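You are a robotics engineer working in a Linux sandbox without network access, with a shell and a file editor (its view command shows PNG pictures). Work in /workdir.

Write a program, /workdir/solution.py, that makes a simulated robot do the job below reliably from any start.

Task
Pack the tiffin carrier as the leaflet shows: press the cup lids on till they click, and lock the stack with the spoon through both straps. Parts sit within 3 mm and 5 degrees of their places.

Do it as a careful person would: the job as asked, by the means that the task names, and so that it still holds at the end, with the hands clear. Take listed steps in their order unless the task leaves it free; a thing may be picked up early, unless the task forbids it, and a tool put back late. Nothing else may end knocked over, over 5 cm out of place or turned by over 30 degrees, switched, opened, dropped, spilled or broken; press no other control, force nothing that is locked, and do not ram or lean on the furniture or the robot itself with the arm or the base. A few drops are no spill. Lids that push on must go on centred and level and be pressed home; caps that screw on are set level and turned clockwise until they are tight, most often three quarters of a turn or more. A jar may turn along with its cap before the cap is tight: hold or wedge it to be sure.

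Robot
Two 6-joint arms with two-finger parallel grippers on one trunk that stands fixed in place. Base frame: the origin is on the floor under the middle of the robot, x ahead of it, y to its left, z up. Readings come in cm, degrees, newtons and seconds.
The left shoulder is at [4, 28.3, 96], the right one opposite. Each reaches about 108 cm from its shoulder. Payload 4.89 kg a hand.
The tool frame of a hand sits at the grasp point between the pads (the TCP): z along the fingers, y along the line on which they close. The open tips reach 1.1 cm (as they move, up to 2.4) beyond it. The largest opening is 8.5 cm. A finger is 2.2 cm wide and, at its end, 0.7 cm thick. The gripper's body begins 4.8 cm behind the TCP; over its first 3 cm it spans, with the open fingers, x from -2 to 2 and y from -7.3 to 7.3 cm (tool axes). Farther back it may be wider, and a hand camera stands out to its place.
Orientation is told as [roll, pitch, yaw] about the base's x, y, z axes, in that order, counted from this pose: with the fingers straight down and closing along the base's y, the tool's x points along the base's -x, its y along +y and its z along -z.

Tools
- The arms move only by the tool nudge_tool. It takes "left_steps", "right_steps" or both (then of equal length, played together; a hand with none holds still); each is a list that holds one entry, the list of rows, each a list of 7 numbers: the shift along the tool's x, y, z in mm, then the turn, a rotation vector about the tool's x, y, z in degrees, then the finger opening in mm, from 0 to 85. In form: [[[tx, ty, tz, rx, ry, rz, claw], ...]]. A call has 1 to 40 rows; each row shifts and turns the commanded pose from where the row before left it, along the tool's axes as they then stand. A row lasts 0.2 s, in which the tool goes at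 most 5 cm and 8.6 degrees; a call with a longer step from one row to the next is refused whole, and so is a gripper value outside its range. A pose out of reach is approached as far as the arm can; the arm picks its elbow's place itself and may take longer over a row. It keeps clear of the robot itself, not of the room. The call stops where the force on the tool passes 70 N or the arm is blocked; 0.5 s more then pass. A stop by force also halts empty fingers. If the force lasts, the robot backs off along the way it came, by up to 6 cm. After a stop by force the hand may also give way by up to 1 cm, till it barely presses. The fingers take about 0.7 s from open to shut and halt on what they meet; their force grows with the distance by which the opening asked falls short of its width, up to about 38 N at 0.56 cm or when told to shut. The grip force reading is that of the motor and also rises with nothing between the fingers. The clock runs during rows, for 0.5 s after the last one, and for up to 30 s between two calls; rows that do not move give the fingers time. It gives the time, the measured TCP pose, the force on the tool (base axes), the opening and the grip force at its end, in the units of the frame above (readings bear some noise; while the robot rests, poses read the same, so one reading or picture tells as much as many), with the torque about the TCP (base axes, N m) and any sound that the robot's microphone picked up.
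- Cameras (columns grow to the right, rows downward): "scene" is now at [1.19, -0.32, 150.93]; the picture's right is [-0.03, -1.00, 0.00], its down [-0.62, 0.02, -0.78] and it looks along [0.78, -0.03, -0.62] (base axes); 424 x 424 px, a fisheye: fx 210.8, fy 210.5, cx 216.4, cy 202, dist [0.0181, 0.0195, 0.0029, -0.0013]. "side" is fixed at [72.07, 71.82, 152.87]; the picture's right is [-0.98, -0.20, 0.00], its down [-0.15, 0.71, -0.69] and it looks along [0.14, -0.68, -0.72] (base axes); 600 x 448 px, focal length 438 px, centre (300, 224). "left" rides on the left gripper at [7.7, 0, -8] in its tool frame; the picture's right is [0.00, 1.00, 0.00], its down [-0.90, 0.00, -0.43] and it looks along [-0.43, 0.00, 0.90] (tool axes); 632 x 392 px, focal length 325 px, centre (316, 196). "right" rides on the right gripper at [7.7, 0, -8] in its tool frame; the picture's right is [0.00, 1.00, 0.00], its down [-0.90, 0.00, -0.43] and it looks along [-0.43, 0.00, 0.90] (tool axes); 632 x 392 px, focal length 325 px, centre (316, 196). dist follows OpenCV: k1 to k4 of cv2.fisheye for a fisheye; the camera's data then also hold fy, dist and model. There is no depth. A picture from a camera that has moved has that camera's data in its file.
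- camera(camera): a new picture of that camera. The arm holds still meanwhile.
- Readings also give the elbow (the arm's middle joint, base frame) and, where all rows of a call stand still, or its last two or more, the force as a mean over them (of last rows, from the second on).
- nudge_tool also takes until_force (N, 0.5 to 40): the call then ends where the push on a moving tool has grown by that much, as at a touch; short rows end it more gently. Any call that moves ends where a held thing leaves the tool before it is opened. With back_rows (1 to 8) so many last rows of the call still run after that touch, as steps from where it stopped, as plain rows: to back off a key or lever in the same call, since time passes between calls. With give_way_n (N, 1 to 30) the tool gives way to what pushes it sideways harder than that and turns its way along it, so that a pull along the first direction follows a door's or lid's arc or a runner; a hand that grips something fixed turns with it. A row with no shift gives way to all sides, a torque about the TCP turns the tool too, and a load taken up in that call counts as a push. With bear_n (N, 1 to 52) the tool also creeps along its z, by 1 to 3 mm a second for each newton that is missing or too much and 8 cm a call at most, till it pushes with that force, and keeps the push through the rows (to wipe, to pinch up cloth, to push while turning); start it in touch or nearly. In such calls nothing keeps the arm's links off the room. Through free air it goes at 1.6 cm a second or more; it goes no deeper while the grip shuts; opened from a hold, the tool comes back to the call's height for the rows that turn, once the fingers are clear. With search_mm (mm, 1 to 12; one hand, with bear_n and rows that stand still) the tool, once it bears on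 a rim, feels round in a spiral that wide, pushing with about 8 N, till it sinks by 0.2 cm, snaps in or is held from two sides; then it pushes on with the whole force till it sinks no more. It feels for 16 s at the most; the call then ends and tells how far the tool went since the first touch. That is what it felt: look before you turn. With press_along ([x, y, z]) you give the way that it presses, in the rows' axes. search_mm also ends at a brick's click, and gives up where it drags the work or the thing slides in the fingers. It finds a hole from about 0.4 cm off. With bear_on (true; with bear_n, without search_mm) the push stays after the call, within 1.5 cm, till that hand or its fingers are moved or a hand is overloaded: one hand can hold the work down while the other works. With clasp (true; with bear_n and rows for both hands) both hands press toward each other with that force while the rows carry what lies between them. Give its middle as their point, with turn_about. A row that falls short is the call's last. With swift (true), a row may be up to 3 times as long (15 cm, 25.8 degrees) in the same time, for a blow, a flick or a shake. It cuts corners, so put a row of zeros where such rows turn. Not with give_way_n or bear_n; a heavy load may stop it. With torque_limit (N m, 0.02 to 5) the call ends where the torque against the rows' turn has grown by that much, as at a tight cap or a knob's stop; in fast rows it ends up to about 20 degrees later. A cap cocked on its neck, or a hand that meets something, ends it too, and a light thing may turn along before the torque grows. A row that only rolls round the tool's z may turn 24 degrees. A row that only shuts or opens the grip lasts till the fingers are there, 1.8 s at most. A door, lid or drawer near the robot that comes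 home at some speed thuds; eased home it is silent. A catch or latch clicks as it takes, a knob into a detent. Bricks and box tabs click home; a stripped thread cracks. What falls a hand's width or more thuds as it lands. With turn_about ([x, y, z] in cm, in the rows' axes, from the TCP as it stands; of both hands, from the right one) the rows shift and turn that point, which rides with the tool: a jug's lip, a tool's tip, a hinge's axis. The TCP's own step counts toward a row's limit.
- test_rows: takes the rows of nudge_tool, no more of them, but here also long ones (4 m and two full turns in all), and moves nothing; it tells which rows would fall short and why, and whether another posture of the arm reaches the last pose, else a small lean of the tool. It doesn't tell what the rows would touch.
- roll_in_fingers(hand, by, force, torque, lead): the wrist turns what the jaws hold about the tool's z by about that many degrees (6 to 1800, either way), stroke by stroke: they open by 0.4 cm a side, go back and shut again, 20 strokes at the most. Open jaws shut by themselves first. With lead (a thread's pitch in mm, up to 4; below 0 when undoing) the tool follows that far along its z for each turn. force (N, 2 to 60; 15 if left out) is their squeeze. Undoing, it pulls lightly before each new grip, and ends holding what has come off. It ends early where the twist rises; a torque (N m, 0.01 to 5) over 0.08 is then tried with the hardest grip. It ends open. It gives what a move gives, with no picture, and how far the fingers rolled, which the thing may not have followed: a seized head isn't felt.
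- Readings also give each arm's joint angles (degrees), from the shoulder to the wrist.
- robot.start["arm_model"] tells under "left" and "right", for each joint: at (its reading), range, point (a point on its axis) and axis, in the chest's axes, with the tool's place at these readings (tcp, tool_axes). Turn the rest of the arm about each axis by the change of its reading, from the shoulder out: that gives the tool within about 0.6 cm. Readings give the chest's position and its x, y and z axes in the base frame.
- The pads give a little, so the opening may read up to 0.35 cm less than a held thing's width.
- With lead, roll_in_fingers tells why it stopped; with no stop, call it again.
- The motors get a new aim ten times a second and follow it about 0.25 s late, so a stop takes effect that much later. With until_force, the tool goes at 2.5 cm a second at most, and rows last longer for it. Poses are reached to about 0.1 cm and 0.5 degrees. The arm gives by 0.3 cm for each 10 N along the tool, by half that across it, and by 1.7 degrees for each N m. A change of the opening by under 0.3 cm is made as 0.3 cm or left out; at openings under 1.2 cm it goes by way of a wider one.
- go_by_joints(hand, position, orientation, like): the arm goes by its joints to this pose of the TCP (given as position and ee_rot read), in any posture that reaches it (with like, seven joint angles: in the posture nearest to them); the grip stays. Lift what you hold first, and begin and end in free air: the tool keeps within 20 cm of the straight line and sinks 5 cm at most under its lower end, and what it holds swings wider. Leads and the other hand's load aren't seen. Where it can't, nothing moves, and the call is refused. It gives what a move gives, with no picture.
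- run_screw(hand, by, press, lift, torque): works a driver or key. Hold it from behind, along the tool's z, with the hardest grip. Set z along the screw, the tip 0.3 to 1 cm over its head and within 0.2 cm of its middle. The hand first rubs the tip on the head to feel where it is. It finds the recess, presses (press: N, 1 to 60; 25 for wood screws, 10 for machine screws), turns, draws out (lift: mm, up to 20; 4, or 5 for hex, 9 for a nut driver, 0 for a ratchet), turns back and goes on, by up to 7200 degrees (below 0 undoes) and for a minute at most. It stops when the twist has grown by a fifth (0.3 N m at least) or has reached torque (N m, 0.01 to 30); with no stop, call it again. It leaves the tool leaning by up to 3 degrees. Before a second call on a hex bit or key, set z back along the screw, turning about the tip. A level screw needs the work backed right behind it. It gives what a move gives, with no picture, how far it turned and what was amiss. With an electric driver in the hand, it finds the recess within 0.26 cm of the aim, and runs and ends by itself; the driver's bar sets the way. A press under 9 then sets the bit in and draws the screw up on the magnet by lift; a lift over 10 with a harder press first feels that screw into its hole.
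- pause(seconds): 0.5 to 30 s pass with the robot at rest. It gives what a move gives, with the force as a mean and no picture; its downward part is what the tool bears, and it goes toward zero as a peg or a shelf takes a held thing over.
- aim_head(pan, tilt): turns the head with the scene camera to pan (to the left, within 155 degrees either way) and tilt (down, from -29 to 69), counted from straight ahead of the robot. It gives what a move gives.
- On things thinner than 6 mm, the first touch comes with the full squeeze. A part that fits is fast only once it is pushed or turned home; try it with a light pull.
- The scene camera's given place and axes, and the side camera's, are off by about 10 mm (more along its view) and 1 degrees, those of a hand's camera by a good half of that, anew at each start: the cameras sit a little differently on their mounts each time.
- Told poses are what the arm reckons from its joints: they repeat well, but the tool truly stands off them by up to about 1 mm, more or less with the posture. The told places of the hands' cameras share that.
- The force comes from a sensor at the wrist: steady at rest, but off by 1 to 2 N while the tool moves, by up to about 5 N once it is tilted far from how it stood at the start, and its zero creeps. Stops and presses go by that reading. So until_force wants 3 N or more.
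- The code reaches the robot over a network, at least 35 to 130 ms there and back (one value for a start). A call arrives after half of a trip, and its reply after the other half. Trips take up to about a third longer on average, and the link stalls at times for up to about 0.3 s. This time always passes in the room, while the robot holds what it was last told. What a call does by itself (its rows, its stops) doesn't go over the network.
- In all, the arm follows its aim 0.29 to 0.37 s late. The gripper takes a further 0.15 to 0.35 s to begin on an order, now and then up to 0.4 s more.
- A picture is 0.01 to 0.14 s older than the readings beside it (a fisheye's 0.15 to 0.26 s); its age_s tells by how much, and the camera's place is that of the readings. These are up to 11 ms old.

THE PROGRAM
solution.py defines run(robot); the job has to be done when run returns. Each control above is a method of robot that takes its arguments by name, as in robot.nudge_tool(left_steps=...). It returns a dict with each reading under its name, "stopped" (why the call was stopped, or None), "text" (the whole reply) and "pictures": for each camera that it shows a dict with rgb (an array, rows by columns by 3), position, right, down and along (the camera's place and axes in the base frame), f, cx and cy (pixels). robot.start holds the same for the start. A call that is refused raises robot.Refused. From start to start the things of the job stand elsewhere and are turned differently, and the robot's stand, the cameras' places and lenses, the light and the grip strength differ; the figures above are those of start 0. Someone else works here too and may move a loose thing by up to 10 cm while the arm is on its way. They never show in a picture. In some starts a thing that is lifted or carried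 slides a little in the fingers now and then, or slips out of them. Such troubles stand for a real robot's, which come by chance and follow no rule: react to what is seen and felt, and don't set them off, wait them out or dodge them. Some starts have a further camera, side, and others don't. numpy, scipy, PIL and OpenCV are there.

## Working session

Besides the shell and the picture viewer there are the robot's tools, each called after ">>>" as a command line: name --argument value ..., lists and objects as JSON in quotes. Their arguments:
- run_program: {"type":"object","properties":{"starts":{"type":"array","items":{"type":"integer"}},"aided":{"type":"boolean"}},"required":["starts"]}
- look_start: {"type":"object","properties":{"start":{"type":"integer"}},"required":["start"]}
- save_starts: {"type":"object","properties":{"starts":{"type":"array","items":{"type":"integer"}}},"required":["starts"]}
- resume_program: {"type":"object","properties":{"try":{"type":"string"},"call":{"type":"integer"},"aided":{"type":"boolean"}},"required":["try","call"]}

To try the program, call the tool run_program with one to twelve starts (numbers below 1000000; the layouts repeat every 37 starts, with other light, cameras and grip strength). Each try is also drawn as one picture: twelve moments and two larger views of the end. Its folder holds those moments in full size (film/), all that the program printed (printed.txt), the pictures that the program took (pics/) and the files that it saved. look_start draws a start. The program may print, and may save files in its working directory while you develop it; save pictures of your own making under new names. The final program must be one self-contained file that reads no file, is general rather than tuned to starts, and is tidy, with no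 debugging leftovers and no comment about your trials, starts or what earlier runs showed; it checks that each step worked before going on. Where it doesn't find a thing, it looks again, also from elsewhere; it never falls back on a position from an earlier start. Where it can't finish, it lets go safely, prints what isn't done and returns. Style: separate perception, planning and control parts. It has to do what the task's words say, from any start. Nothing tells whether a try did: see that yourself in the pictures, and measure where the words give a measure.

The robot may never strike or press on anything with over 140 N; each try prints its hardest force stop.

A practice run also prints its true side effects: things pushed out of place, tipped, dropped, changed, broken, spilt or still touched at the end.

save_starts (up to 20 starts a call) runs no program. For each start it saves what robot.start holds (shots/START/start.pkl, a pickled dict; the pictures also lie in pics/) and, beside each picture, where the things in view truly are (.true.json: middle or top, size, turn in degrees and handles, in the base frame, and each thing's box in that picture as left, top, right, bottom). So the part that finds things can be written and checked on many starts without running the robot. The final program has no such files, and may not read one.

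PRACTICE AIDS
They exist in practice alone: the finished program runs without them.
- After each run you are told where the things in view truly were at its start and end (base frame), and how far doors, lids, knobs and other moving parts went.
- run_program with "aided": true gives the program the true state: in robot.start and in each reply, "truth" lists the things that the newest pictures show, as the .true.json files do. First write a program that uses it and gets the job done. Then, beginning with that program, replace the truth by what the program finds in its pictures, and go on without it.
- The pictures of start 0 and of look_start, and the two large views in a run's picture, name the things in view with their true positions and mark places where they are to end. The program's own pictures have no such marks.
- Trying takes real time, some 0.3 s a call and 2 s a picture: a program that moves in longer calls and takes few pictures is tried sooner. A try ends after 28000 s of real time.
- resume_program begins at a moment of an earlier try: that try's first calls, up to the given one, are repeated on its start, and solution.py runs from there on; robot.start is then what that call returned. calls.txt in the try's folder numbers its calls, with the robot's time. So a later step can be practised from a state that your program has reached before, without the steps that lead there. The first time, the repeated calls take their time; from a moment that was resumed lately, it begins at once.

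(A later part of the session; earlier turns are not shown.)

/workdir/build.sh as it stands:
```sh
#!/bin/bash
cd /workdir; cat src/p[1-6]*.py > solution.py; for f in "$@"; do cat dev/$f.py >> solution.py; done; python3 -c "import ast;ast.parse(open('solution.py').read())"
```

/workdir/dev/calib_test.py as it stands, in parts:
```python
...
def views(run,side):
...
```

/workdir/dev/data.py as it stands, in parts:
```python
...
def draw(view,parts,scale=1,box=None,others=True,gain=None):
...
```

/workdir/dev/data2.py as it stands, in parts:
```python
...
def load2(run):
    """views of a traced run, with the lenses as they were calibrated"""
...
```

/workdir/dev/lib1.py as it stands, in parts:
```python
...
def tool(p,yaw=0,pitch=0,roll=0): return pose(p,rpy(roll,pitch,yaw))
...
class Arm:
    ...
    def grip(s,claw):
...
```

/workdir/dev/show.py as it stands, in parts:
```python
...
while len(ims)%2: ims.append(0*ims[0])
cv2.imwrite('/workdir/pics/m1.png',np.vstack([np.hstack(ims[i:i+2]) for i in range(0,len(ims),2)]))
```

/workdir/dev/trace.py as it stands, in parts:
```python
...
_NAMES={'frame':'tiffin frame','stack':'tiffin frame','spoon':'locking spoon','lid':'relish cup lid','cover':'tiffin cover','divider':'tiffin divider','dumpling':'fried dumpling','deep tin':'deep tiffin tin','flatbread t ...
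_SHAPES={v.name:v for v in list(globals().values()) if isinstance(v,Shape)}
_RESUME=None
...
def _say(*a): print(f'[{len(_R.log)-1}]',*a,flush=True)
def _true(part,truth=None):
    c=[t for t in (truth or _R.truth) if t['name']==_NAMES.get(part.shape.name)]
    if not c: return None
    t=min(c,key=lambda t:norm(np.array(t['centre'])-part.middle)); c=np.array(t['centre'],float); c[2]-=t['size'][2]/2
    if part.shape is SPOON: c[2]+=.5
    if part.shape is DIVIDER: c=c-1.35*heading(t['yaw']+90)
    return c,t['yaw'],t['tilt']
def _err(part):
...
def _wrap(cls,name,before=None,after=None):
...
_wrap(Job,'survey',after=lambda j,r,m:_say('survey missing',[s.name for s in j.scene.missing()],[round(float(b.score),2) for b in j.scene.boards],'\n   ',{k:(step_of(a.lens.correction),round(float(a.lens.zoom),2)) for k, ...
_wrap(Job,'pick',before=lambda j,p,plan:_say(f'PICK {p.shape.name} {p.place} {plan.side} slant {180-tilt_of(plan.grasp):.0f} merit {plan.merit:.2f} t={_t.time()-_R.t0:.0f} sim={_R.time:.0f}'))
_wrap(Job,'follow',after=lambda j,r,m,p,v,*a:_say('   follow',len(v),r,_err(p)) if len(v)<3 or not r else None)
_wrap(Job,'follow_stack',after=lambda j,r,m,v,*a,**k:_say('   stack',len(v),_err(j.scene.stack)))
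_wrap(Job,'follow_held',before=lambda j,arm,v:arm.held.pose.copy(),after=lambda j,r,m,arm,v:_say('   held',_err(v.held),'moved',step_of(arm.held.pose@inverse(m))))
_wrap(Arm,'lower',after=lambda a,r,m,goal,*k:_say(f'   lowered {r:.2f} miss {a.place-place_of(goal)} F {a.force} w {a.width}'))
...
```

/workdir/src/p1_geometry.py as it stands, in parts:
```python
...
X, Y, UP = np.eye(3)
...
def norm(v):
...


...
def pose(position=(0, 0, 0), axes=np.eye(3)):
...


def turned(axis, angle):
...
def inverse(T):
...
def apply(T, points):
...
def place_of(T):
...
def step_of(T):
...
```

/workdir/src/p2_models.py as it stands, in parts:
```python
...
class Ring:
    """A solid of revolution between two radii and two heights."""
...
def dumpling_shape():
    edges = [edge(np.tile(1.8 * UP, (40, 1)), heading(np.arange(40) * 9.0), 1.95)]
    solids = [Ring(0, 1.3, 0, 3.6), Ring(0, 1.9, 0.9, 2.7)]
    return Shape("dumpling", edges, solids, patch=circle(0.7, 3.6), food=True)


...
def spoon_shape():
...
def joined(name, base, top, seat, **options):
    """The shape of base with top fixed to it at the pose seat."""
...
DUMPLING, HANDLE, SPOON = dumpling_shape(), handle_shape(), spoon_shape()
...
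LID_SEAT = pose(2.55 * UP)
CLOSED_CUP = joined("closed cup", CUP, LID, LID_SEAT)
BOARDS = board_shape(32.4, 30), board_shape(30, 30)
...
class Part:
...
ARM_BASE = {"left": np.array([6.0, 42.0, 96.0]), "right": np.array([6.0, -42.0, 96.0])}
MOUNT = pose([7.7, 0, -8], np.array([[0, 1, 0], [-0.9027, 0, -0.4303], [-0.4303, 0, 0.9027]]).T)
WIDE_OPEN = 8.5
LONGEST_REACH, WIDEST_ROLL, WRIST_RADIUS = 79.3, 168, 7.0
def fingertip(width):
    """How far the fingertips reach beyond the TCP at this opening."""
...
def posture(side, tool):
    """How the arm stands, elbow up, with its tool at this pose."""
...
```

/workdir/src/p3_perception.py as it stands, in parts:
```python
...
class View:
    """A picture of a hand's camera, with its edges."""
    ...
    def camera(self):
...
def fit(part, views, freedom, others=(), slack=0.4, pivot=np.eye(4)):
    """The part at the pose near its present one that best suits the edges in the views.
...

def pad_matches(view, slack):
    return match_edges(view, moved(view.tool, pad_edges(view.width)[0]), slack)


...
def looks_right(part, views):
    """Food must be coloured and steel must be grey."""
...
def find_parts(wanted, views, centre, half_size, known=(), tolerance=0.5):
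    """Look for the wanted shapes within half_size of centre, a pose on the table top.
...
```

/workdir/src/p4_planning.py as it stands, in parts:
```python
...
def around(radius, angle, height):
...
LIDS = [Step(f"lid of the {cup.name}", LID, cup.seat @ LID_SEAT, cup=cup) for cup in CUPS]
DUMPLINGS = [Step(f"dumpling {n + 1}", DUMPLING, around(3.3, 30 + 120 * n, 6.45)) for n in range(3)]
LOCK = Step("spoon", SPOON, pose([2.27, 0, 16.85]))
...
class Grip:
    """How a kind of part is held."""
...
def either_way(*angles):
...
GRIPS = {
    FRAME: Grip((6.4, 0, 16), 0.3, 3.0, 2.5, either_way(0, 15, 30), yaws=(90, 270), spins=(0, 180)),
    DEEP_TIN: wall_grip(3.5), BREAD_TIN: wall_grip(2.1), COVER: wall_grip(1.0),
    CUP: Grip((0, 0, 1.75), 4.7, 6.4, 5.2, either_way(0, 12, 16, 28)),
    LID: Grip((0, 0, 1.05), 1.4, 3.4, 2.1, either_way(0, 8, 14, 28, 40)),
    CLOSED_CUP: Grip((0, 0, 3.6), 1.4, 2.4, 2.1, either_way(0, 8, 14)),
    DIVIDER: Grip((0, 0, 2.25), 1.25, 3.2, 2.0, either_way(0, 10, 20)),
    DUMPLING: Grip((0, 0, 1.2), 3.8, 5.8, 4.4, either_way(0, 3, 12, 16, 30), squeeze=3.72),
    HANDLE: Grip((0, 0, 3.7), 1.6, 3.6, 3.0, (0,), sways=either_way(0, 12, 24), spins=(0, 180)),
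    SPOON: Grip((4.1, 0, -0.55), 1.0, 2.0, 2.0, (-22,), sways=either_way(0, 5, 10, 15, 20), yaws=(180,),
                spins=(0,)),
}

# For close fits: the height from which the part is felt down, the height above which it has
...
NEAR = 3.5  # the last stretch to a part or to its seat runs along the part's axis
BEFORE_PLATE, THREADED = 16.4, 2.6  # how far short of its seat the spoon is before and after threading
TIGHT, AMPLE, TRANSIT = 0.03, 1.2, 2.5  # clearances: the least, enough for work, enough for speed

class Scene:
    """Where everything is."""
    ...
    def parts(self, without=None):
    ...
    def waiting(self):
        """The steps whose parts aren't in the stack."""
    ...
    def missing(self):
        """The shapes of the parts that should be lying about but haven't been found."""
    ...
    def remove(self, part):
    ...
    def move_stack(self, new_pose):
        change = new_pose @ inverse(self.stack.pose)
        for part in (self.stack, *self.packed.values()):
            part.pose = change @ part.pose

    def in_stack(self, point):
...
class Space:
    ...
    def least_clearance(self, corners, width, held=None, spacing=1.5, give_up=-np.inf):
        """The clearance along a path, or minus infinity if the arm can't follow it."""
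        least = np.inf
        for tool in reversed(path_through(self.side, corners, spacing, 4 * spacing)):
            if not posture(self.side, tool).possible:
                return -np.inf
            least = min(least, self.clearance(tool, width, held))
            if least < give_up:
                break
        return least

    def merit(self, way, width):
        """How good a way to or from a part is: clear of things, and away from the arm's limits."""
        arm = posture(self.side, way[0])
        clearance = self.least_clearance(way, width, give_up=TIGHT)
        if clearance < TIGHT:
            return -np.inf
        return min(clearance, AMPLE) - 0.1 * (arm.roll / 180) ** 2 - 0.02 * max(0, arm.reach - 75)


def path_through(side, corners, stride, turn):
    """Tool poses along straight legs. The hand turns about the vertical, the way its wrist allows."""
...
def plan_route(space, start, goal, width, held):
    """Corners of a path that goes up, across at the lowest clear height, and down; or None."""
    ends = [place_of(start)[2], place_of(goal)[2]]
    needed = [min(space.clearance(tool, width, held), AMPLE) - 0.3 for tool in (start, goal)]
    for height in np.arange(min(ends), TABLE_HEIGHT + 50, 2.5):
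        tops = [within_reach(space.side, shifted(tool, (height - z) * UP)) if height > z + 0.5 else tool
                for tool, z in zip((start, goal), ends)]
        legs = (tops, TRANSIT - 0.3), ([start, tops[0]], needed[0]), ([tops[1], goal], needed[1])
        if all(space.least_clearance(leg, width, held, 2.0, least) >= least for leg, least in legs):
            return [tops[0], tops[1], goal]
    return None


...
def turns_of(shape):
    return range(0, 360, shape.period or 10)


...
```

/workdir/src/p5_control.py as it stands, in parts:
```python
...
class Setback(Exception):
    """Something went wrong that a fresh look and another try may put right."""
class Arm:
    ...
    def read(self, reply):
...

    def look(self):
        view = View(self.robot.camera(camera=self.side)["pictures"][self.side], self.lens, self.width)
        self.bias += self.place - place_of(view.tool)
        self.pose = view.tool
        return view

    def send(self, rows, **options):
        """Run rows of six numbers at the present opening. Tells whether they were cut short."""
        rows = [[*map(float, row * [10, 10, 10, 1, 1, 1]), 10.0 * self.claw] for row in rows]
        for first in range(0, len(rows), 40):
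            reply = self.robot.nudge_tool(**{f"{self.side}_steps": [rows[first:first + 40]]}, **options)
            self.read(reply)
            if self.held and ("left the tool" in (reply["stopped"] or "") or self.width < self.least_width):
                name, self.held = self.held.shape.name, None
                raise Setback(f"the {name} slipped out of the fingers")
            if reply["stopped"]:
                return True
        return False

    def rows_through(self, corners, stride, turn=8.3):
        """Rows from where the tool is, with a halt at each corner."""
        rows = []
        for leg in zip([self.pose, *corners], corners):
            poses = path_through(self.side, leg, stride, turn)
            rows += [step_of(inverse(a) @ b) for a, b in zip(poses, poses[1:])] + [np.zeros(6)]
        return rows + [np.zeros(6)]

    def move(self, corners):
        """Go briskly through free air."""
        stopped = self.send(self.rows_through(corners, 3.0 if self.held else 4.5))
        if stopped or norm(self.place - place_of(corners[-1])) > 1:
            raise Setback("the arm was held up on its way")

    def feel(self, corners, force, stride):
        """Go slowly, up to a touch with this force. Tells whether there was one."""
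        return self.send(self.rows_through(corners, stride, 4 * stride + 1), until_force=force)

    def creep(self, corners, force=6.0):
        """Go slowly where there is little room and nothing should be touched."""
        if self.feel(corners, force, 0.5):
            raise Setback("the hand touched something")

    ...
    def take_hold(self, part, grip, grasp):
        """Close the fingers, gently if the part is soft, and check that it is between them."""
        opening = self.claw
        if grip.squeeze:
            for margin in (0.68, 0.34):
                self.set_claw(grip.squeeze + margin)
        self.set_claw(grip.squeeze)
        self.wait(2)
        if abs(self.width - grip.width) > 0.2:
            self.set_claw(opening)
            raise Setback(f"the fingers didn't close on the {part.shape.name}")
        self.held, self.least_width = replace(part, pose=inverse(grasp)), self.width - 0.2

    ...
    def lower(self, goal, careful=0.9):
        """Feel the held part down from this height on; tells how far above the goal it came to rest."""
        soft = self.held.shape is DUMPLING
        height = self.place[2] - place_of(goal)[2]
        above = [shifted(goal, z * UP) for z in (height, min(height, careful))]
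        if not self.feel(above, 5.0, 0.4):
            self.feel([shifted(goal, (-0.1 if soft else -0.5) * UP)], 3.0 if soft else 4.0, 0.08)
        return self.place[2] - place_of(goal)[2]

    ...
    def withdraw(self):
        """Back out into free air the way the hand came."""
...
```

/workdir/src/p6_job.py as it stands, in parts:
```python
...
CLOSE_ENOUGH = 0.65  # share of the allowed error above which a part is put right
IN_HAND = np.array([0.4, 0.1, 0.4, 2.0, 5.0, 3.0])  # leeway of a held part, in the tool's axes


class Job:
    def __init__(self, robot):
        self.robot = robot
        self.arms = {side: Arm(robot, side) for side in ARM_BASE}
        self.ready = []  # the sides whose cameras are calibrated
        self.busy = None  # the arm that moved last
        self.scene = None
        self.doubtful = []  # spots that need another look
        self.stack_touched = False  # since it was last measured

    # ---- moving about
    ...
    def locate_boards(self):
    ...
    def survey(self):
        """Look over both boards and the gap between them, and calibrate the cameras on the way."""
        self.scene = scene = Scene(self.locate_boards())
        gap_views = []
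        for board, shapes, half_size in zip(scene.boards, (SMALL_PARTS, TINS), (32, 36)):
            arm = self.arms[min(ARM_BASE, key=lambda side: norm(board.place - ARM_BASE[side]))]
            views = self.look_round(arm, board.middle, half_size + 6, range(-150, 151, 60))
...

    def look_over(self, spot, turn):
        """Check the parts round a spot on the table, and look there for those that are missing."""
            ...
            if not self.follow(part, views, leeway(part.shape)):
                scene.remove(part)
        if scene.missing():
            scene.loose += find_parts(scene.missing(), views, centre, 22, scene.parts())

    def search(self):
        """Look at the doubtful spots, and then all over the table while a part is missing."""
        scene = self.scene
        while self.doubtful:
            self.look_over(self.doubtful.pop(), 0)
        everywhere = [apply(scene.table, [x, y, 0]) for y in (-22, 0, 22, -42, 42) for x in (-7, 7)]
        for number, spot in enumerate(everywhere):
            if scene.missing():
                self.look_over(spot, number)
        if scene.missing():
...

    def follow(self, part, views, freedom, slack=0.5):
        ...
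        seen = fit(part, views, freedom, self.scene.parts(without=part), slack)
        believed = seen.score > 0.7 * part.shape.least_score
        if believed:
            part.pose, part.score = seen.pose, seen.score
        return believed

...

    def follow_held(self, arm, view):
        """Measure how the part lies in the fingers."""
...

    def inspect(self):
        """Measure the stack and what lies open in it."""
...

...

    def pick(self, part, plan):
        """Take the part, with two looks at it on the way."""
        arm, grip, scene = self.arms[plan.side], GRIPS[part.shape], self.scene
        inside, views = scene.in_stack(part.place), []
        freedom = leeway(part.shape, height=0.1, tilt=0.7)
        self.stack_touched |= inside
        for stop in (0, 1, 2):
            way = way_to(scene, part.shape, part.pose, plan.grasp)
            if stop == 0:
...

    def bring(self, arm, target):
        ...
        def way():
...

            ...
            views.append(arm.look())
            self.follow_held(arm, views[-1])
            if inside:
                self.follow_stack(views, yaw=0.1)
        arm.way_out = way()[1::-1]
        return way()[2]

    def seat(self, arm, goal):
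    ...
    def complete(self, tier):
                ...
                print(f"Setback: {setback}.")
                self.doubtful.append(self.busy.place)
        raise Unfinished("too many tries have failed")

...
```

```bash
cd /workdir && python3 - <<'E'
import re
def sub(f,a,b,n=1):
    s=open(f).read(); assert a in s,(f,a); open(f,'w').write(s.replace(a,b,n))
p2='src/p2_models.py'; p3='src/p3_perception.py'; p4='src/p4_planning.py'; p5='src/p5_control.py'; p6='src/p6_job.py'
sub(p2,"MOUNT = pose([7.7, 0, -8], np.array([[0, 1, 0], [-0.9027, 0, -0.4303], [-0.4303, 0, 0.9027]]).T)","MOUNT = pose([7.7, 0, -8]) @ turned(Y, -25.486) @ turned(UP, 90)")
sub(p2,"solids = [Ring(0, 1.3, 0, 3.6), Ring(0, 1.9, 0.9, 2.7)]","solids = [Ring(0, 0.7, 0, 3.6), Ring(0, 1.5, 0.65, 2.95), Ring(0, 1.85, 1.3, 2.3)]")
sub(p2,"CLOSED_CUP = joined(","THREADED_SPOON = spoon_shape()  # held by its bowl, not by its stem\nCLOSED_CUP = joined(")
sub(p3,'''def pad_matches(view, slack):''','''def seen_in_hand(held, view):
    """The held part as the view shows it. It may have slid down or swung between the pads."""
    pads = pose((fingertip(view.width) - 0.5) * UP)

    def tried(slide=0.0, swing=0.0):
        in_tool = pads @ pose(slide * UP) @ turned(Y, swing) @ inverse(pads) @ held.pose
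        return fit(replace(held, pose=view.tool @ in_tool), [view], [0.4, 0.1, 0.4, 2.0, 5.0, 3.0],
                   slack=0.3, pivot=inverse(in_tool) @ pads)

    first = tried()
    if first.score > 0.5:
        return first
    best = max(itertools.starmap(tried, itertools.product((0, 0.6, 1.2), range(-30, 31, 10))),
               key=lambda part: part.score)
    return best if best.score > first.score + 0.1 else first


def pad_matches(view, slack):''')
sub(p4,'''        for part in (self.stack, *self.packed.values()):
            part.pose = change @ part.pose
''','''        self.stack.pose = new_pose
        for part in self.packed.values():
            part.pose = change @ part.pose
''')
sub(p4,"around(3.3, 30 + 120 * n, 6.45)","around(3.3, 30 + 120 * n, 6.55)")
sub(p4,"CUP: Grip((0, 0, 1.75), 4.7, 6.4, 5.2, either_way(0, 12, 16, 28)),","CUP: Grip((0, 0, 1.75), 4.7, 6.4, 5.2, either_way(0, 8, 14, 28), spins=tuple(range(0, 360, 5))),")
sub(p4,"DUMPLING: Grip((0, 0, 1.2), 3.8, 5.8, 4.4, either_way(0, 3, 12, 16, 30), squeeze=3.72),","DUMPLING: Grip((0, 0, 0.98), 3.75, 5.8, 4.3, either_way(0, 3, 12, 16, 30), squeeze=3.66),")
sub(p4,'''                spins=(0,)),
}''','''                spins=(0,)),
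    THREADED_SPOON: Grip((8.62, 0, -0.9), 3.2, 4.8, 4.4, either_way(0, 22), yaws=(0, 180), spins=(0,)),
}''')
sub(p4,"BEFORE_PLATE, THREADED = 16.4, 2.6","BEFORE_PLATE, THREADED = 16.4, 2.0")
sub(p4,"TIGHT, AMPLE, TRANSIT = 0.03, 1.2, 2.5","TIGHT, AMPLE, TRANSIT = -0.1, 1.2, 2.5")
sub(p4,'''        for tool in reversed(path_through(self.side, corners, spacing, 4 * spacing)):
            if not posture(self.side, tool).possible:
''','''        for tool in reversed(path_through(self.side, corners, spacing, 4 * spacing)):
            if tool is not corners[0] and not posture(self.side, tool).possible:
''')
sub(p4,'''        arm = posture(self.side, way[0])
        clearance = self.least_clearance(way, width, give_up=TIGHT)
        if clearance < TIGHT:
            return -np.inf
''','''        arm = posture(self.side, way[0])
        if not arm.possible or arm.reach > LONGEST_REACH - 0.3:
            return -np.inf
        clearance = self.least_clearance(way, width, give_up=TIGHT)
        if clearance < TIGHT:
            return -np.inf
''')
sub(p4,"    return range(0, 360, shape.period or 10)","    return range(0, 360, shape.period) if shape.period else GRIPS[shape].spins")
# control
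s=open(p5).read()
a=s.index("    def look(self):"); b=s.index("    def creep(")
s=s[:a]+'''    def look(self):
        """A new view, in which the held part is measured too."""
        view = View(self.robot.camera(camera=self.side)["pictures"][self.side], self.lens, self.width)
        self.bias += self.place - place_of(view.tool)
        self.pose = view.tool
        if self.held:
            view.held = seen_in_hand(self.held, view)
            self.held.pose = inverse(view.tool) @ view.held.pose
        return view

    def report_loss(self):
        name, self.held = self.held.shape.name, None
        raise Setback(f"the {name} slipped out of the fingers")

    def send(self, rows, **options):
        """Run rows of six numbers at the present opening. Gives the reason if they were cut short."""
        rows = [[*map(float, row * [10, 10, 10, 1, 1, 1]), 10.0 * self.claw] for row in rows]
        for first in range(0, len(rows), 40):
            reply = self.robot.nudge_tool(**{f"{self.side}_steps": [rows[first:first + 40]]}, **options)
            self.read(reply)
            if self.held and self.width < self.least_width:
                self.report_loss()
            if reply["stopped"]:
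                return reply["stopped"]
        return ""

    def go(self, corners, stride, turn, **options):
        """Go along straight legs. Tells whether a touch ended it.

        A soft part is at times reported lost while it is still held, so that alone ends nothing.
        """
        for corner in corners:
            for _ in range(8):
                poses = path_through(self.side, [self.pose, corner], stride, turn)
                rows = [step_of(inverse(a) @ b) for a, b in zip(poses, poses[1:])]
                stop = self.send([*rows, np.zeros(6), np.zeros(6)], **options)
                if "left the tool" not in stop:
                    break
            if stop:
                return True
        return False

    def move(self, corners):
        """Go briskly through free air."""
        if self.go(corners, 3.0 if self.held else 4.5, 8.3) or norm(self.place - place_of(corners[-1])) > 1:
            raise Setback("the arm was held up on its way")

    def feel(self, corners, force, stride):
        """Go slowly, up to a touch with this force. Tells whether there was one."""
        return self.go(corners, stride, 4 * stride + 1, until_force=force)

'''+s[b:]
s=s.replace("(-0.1 if soft else -0.5)","(0 if soft else -0.5)")
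s=s.replace('''        if abs(self.width - grip.width) > 0.2:''','''        if abs(self.width - grip.width) > 0.25:''')
open(p5,'w').write(s)
sub(p4,"        return [tops[0], tops[1], goal]" if False else "            return [tops[0], tops[1], goal]","            return [tool for tool in tops if tool is not start and tool is not goal] + [goal]")
# job
s=open(p6).read()
a=s.index("    def follow_held("); b=s.index("    def inspect(")
s=s[:a]+s[b:]
s=s.replace("IN_HAND = np.array([0.4, 0.1, 0.4, 2.0, 5.0, 3.0])  # leeway of a held part, in the tool's axes\n","")
s=s.replace("            self.follow_held(arm, views[-1])\n","")
s=s.replace('''        arm.way_out = way()[1::-1]
        return way()[2]
''','''        if arm.held.shape is DUMPLING and max(view.held.score for view in views) < 0.2:
            arm.report_loss()
        arm.way_out = way()[1::-1]
        return way()[2]
''')
s=s.replace('''                scene.remove(part)
        self.stack_touched = False
''','''                scene.remove(part)
        self.stack_touched = False
        if scene.missing():
            floor = scene.stack.pose @ pose(place_of(scene.waiting()[0].seat)[2] * UP)
            known = [part for part in scene.parts() if part.shape in (CLOSED_CUP, *scene.missing())]
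            finds = find_parts(scene.missing(), views, floor, 8, known, tolerance=3)
            scene.loose += [part for part in finds if scene.in_stack(part.place)]
''')
s=s.replace('''        while self.doubtful:
            self.look_over(self.doubtful.pop(), 0)
        everywhere = [apply(scene.table, [x, y, 0]) for y in (-22, 0, 22, -42, 42) for x in (-7, 7)]
        for number, spot in enumerate(everywhere):
''','''        while self.doubtful:
            self.look_over(self.doubtful.pop(), 0)
        everywhere = [apply(scene.table, [x, y, 0]) for y in (-42, -22, 0, 22, 42) for x in (-7, 7)]
        everywhere.sort(key=lambda spot: norm(spot - self.last_pick))
        for number, spot in enumerate([self.last_pick, *everywhere]):
''')
s=s.replace('''        self.stack_touched = False  # since it was last measured
''','''        self.last_pick = np.zeros(3)  # where a lost part is sought first
        self.stack_touched = False  # since it was last measured
''')
s=s.replace('''        self.scene = scene = Scene(self.locate_boards())
''','''        self.scene = scene = Scene(self.locate_boards())
        self.last_pick = place_of(scene.table)
''')
s=s.replace('''    def pick(self, part, plan):
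        """Take the part, with two looks at it on the way."""
''','''    def grasp(self, part, plan):
        """Close the fingers on the part, after two looks at it on the way."""
''')
s=s.replace('''        self.stack_touched |= inside
        for stop in (0, 1, 2):''','''        self.stack_touched |= inside
        self.last_pick = part.place
        for stop in (0, 1, 2):''')
s=s.replace('''        scene.remove(part)
        if not inside:
            arm.way_out = arm.way_out[:1]
        arm.withdraw()
        return arm
''','''        scene.remove(part)
        if not inside:
            arm.way_out = arm.way_out[:1]
        return arm

    def pick(self, part, plan):
        arm = self.grasp(part, plan)
        arm.withdraw()
        return arm
''')
s=s.replace('''                self.doubtful.append(self.busy.place)
''','''                self.doubtful = [self.busy.place]
                self.stack_touched = self.scene.stack is not None
''')
open(p6,'w').write(s)
t='dev/trace.py'
sub(t,"_wrap(Job,'follow_held',before=lambda j,arm,v:arm.held.pose.copy(),after=lambda j,r,m,arm,v:_say('   held',_err(v.held),'moved',step_of(arm.held.pose@inverse(m))))",
 "_wrap(Arm,'look',before=lambda a:a.held and a.held.pose.copy(),after=lambda a,v,m:a.held and _say('   held',_err(v.held),'moved',step_of(a.held.pose@inverse(m))))")
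sub(t,"_wrap(Job,'pick',","_wrap(Job,'grasp',")
sub(t,"_SHAPES={v.name:v for v in list(globals().values()) if isinstance(v,Shape)}","THREADED_SPOON.name='threaded spoon'; _NAMES['threaded spoon']='locking spoon'\n_SHAPES={v.name:v for v in list(globals().values()) if isinstance(v,Shape)}")
sub(t,"if part.shape is SPOON: c[2]+=.5","if 'spoon' in part.shape.name: c[2]+=.5")
E
./build.sh trace; cat dev/data.py | head -30; cat > /tmp/t1.py <<'E'
exec(open('/workdir/dev/data2.py').read())
for run,ids in (('021_start6',(317,319)),('021_start7',(381,383,407,409,443,445,469,471,496,498))):
    log,S,idx,view=load2('/workdir/runs/'+run)
    for i in ids:
        v=view(min(idx,key=lambda k:abs(k-i)))
        T=[t for t in v.truth if t and t.shape is DUMPLING]; p=min(T,key=lambda p:norm(p.place-place_of(v.tool)))
        held=Part(DUMPLING,inverse(v.tool)@p.pose)
        if norm(held.place)>6: held=last
        last=held
        r=seen_in_hand(held,v); print(run,v.index,round(r.score,2),np.round(r.place-p.place,2))
E
OMP_NUM_THREADS=1 python3 /tmp/t1.py
```

```text
import sys,pickle,time,glob,re; sys.path.insert(0,'/workdir')
import numpy as np
for f in ('p1_geometry','p2_models','p3_perception','p4_planning'): exec(compile(open(f'/workdir/src/{f}.py').read(),f,'exec'))
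np.set_printoptions(precision=2,suppress=True,linewidth=200)
SH={'tiffin frame':FRAME,'locking spoon':SPOON,'relish cup lid':LID,'tiffin cover':COVER,'tiffin divider':DIVIDER,'fried dumpling':DUMPLING,'deep tiffin tin':DEEP_TIN,'flatbread tin':BREAD_TIN,'relish cup':CUP,'tiffin handle':HANDLE}
def true_part(t):
    s=SH[t['name']]; c=np.array(t['centre'],float); c[2]-=t['size'][2]/2
    if s is SPOON: c[2]+=.5
    if s is DIVIDER: c=c-1.35*heading(t['yaw']+90)
    p=Part(s,level_pose(c,t['yaw'])); p.tilt=t['tilt']; p.centre=np.array(t['centre']); return p
def load(run):
    log=pickle.load(open(run+'/log.pkl','rb')); lens={'left':Lens(),'right':Lens()}; V={'left':[],'right':[]}; T={}; last=log[0][2]
    for i,(n,kw,r) in enumerate(log):
        if 'right_position' in r: last=r
        for t in r.get('truth') or []: T[(t['name'],tuple(t['centre']))]=t
        if n=='camera' and kw['camera'] in V:
            k=kw['camera']; v=View(r['pictures'][k],lens[k],last[k+'_gripper_width']); v.index=i; v.truth=r.get('truth'); V[k].append(v)
    return log,V,[true_part(t) for t in T.values()]
def draw(view,parts,scale=1,box=None,others=True,gain=None):
    im=view.rgb[:,:,::-1]; 
    x0,y0,x1,y1=box or (0,0,632,392)
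    im=cv2.warpAffine(im,np.float32([[scale,0,(-x0+.5)*scale-.5],[0,scale,(-y0+.5)*scale-.5]]),(int((x1-x0)*scale),int((y1-y0)*scale)),flags=cv2.INTER_CUBIC)
    im=np.uint8(np.clip(im/(gain or np.percentile(im,99.5)),0,1)**.8*255).copy()
    for p in parts:
        ch=visible_samples(p,view,[q for q in parts if q is not p] if others else [])
        P=edge_points(moved(p.pose,p.shape.edges[ch]),place_of(view.camera))
        for u,v in (view.project(P)-[x0,y0]+.5)*scale-.5: cv2.circle(im,(int(round(u)),int(round(v))),1 if scale>2 else 0,(0,255,0),-1)
    return im
def crop(view,part,parts=None,size=240):
    uv=view.project(apply(part.pose,part.shape.surface)); c=(uv.max(0)+uv.min(0))/2; h=(uv.max(0)-uv.min(0)).max()*.56
021_start6 317 0.56 [-0.11  0.21  0.13]
021_start6 319 0.51 [-0.13  0.24  0.21]
021_start7 381 0.56 [-0.68  1.09  0.47]
021_start7 381 0.56 [-0.68  1.09  0.47]
021_start7 407 0.4 [-0.34  5.21  3.12]
021_start7 407 0.4 [-0.34  5.21  3.12]
021_start7 443 0.6 [-0.5  -0.99  0.25]
021_start7 443 0.6 [-0.5  -0.99  0.25]
021_start7 469 0.61 [-0.17 -0.03  0.16]
021_start7 469 0.61 [-0.17 -0.03  0.16]
021_start7 496 0.64 [-0.15 -0.02  0.17]
021_start7 496 0.64 [-0.15 -0.02  0.17]
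```

```bash
cd /workdir && cat > /tmp/t1.py <<'E'
exec(open('/workdir/dev/data2.py').read())
ims=[]
for run,ids in (('021_start6',(317,319)),('021_start7',(381,385,407,411,443,447))):
    log,S,idx,view=load2('/workdir/runs/'+run)
    for i in ids:
        v=view(min(idx,key=lambda k:abs(k-i)))
        T=[t for t in v.truth if t and t.shape is DUMPLING]; p=min(T,key=lambda p:norm(p.place-place_of(v.tool)))
        held=Part(DUMPLING,inverse(v.tool)@p.pose)
        if norm(held.place)>6: held=last
        last=held
        pads=pose((fingertip(v.width)-.5)*UP)
        f=fit(replace(held,pose=v.tool@held.pose),[v],[0.4,0.1,0.4,2,5,3],slack=.3,pivot=inverse(held.pose)@pads)
        r=seen_in_hand(held,v); print(run,v.index,round(f.score,2),np.round(f.place-p.place,2),round(r.score,2),np.round(r.place-p.place,2))
        ims.append(draw(v,[replace(held,pose=v.tool@held.pose)],scale=1.5,box=(216,190,416,392)))
cv2.imwrite('/workdir/pics/m1.png',np.vstack([np.hstack(ims[:4]),np.hstack(ims[4:])]))
E
OMP_NUM_THREADS=1 python3 /tmp/t1.py
```

```text
021_start6 317 0.56 [-0.11  0.21  0.13] 0.56 [-0.11  0.21  0.13]
021_start6 319 0.51 [-0.13  0.24  0.21] 0.51 [-0.13  0.24  0.21]
021_start7 381 0.44 [-0.06  0.22  0.12] 0.56 [-0.68  1.09  0.47]
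021_start7 381 0.44 [-0.06  0.22  0.12] 0.56 [-0.68  1.09  0.47]
021_start7 407 0.25 [-0.13  5.64  3.2 ] 0.4 [-0.34  5.21  3.12]
021_start7 407 0.25 [-0.13  5.64  3.2 ] 0.4 [-0.34  5.21  3.12]
021_start7 443 0.47 [-0.04 -0.18 -0.  ] 0.6 [-0.5  -0.99  0.25]
021_start7 443 0.47 [-0.04 -0.18 -0.  ] 0.6 [-0.5  -0.99  0.25]
```

View /workdir/pics/m1.png

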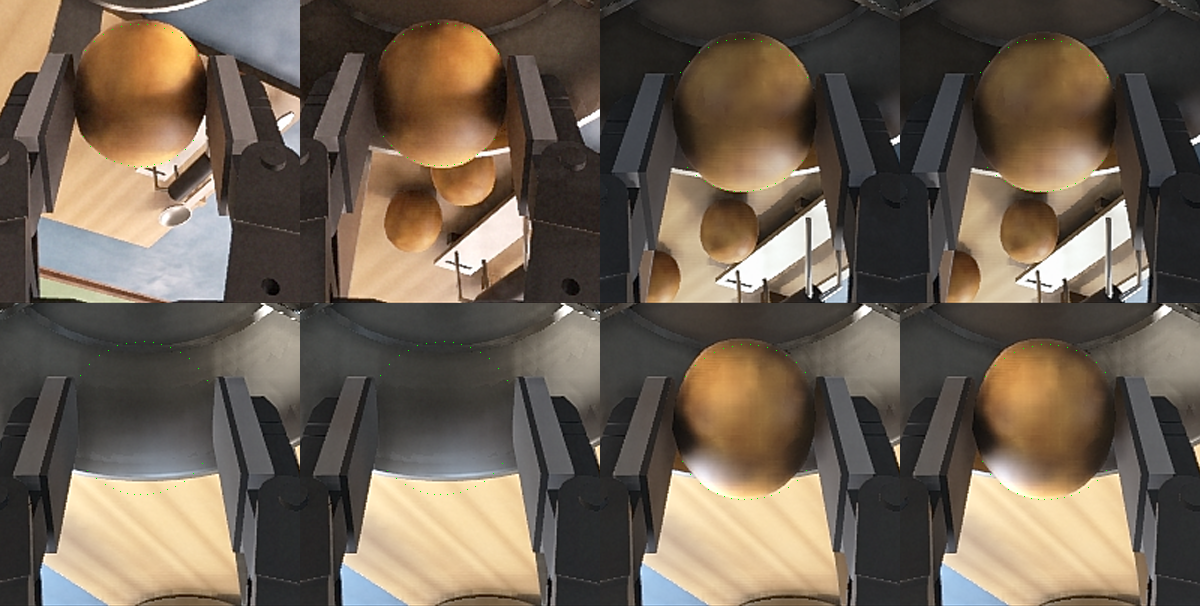

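```bash
cd /workdir && cat > dev/ed.py <<'E'
p1='/workdir/src/p1_geometry.py';p2='/workdir/src/p2_models.py'; p3='/workdir/src/p3_perception.py'; p4='/workdir/src/p4_planning.py'; p5='/workdir/src/p5_control.py'; p6='/workdir/src/p6_job.py'; tr='/workdir/dev/trace.py'
def sub(f,a,b,n=1):
    s=open(f).read(); assert a in s,(f,a); open(f,'w').write(s.replace(a,b,n))
def cut(f,a,b,new):
    s=open(f).read(); i=s.index(a); j=s.index(b,i) if b else len(s); open(f,'w').write(s[:i]+new+s[j:])
E
python3 - <<'E'
exec(open('/workdir/dev/ed.py').read())
sub(p3,'''    first = tried()
    if first.score > 0.5:
''','''    if held.shape is DUMPLING:  # too round to be measured from one side
        return replace(held, pose=view.tool @ held.pose)
    first = tried()
    if first.score > 0.45:
''')
sub(p3,"first.score + 0.1 else","first.score + 0.15 else")
sub(p6,'''        if arm.held.shape is DUMPLING and max(view.held.score for view in views) < 0.2:
            arm.report_loss()
''','')
sub(p5,'''    def report_loss(self):
        name, self.held = self.held.shape.name, None
        raise Setback(f"the {name} slipped out of the fingers")

''','')
sub(p5,'''                self.report_loss()
''','''                name, self.held = self.held.shape.name, None
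                raise Setback(f"the {name} slipped out of the fingers")
''')
sub(p6,'''        believed = seen.score > 0.7 * part.shape.least_score
''','''        believed = seen.score > 0.7 * part.shape.least_score
        if part.shape is DUMPLING:
            believed = believed and looks_right(seen, views)
''')
E
./build.sh trace
```

```text
(no output)
```

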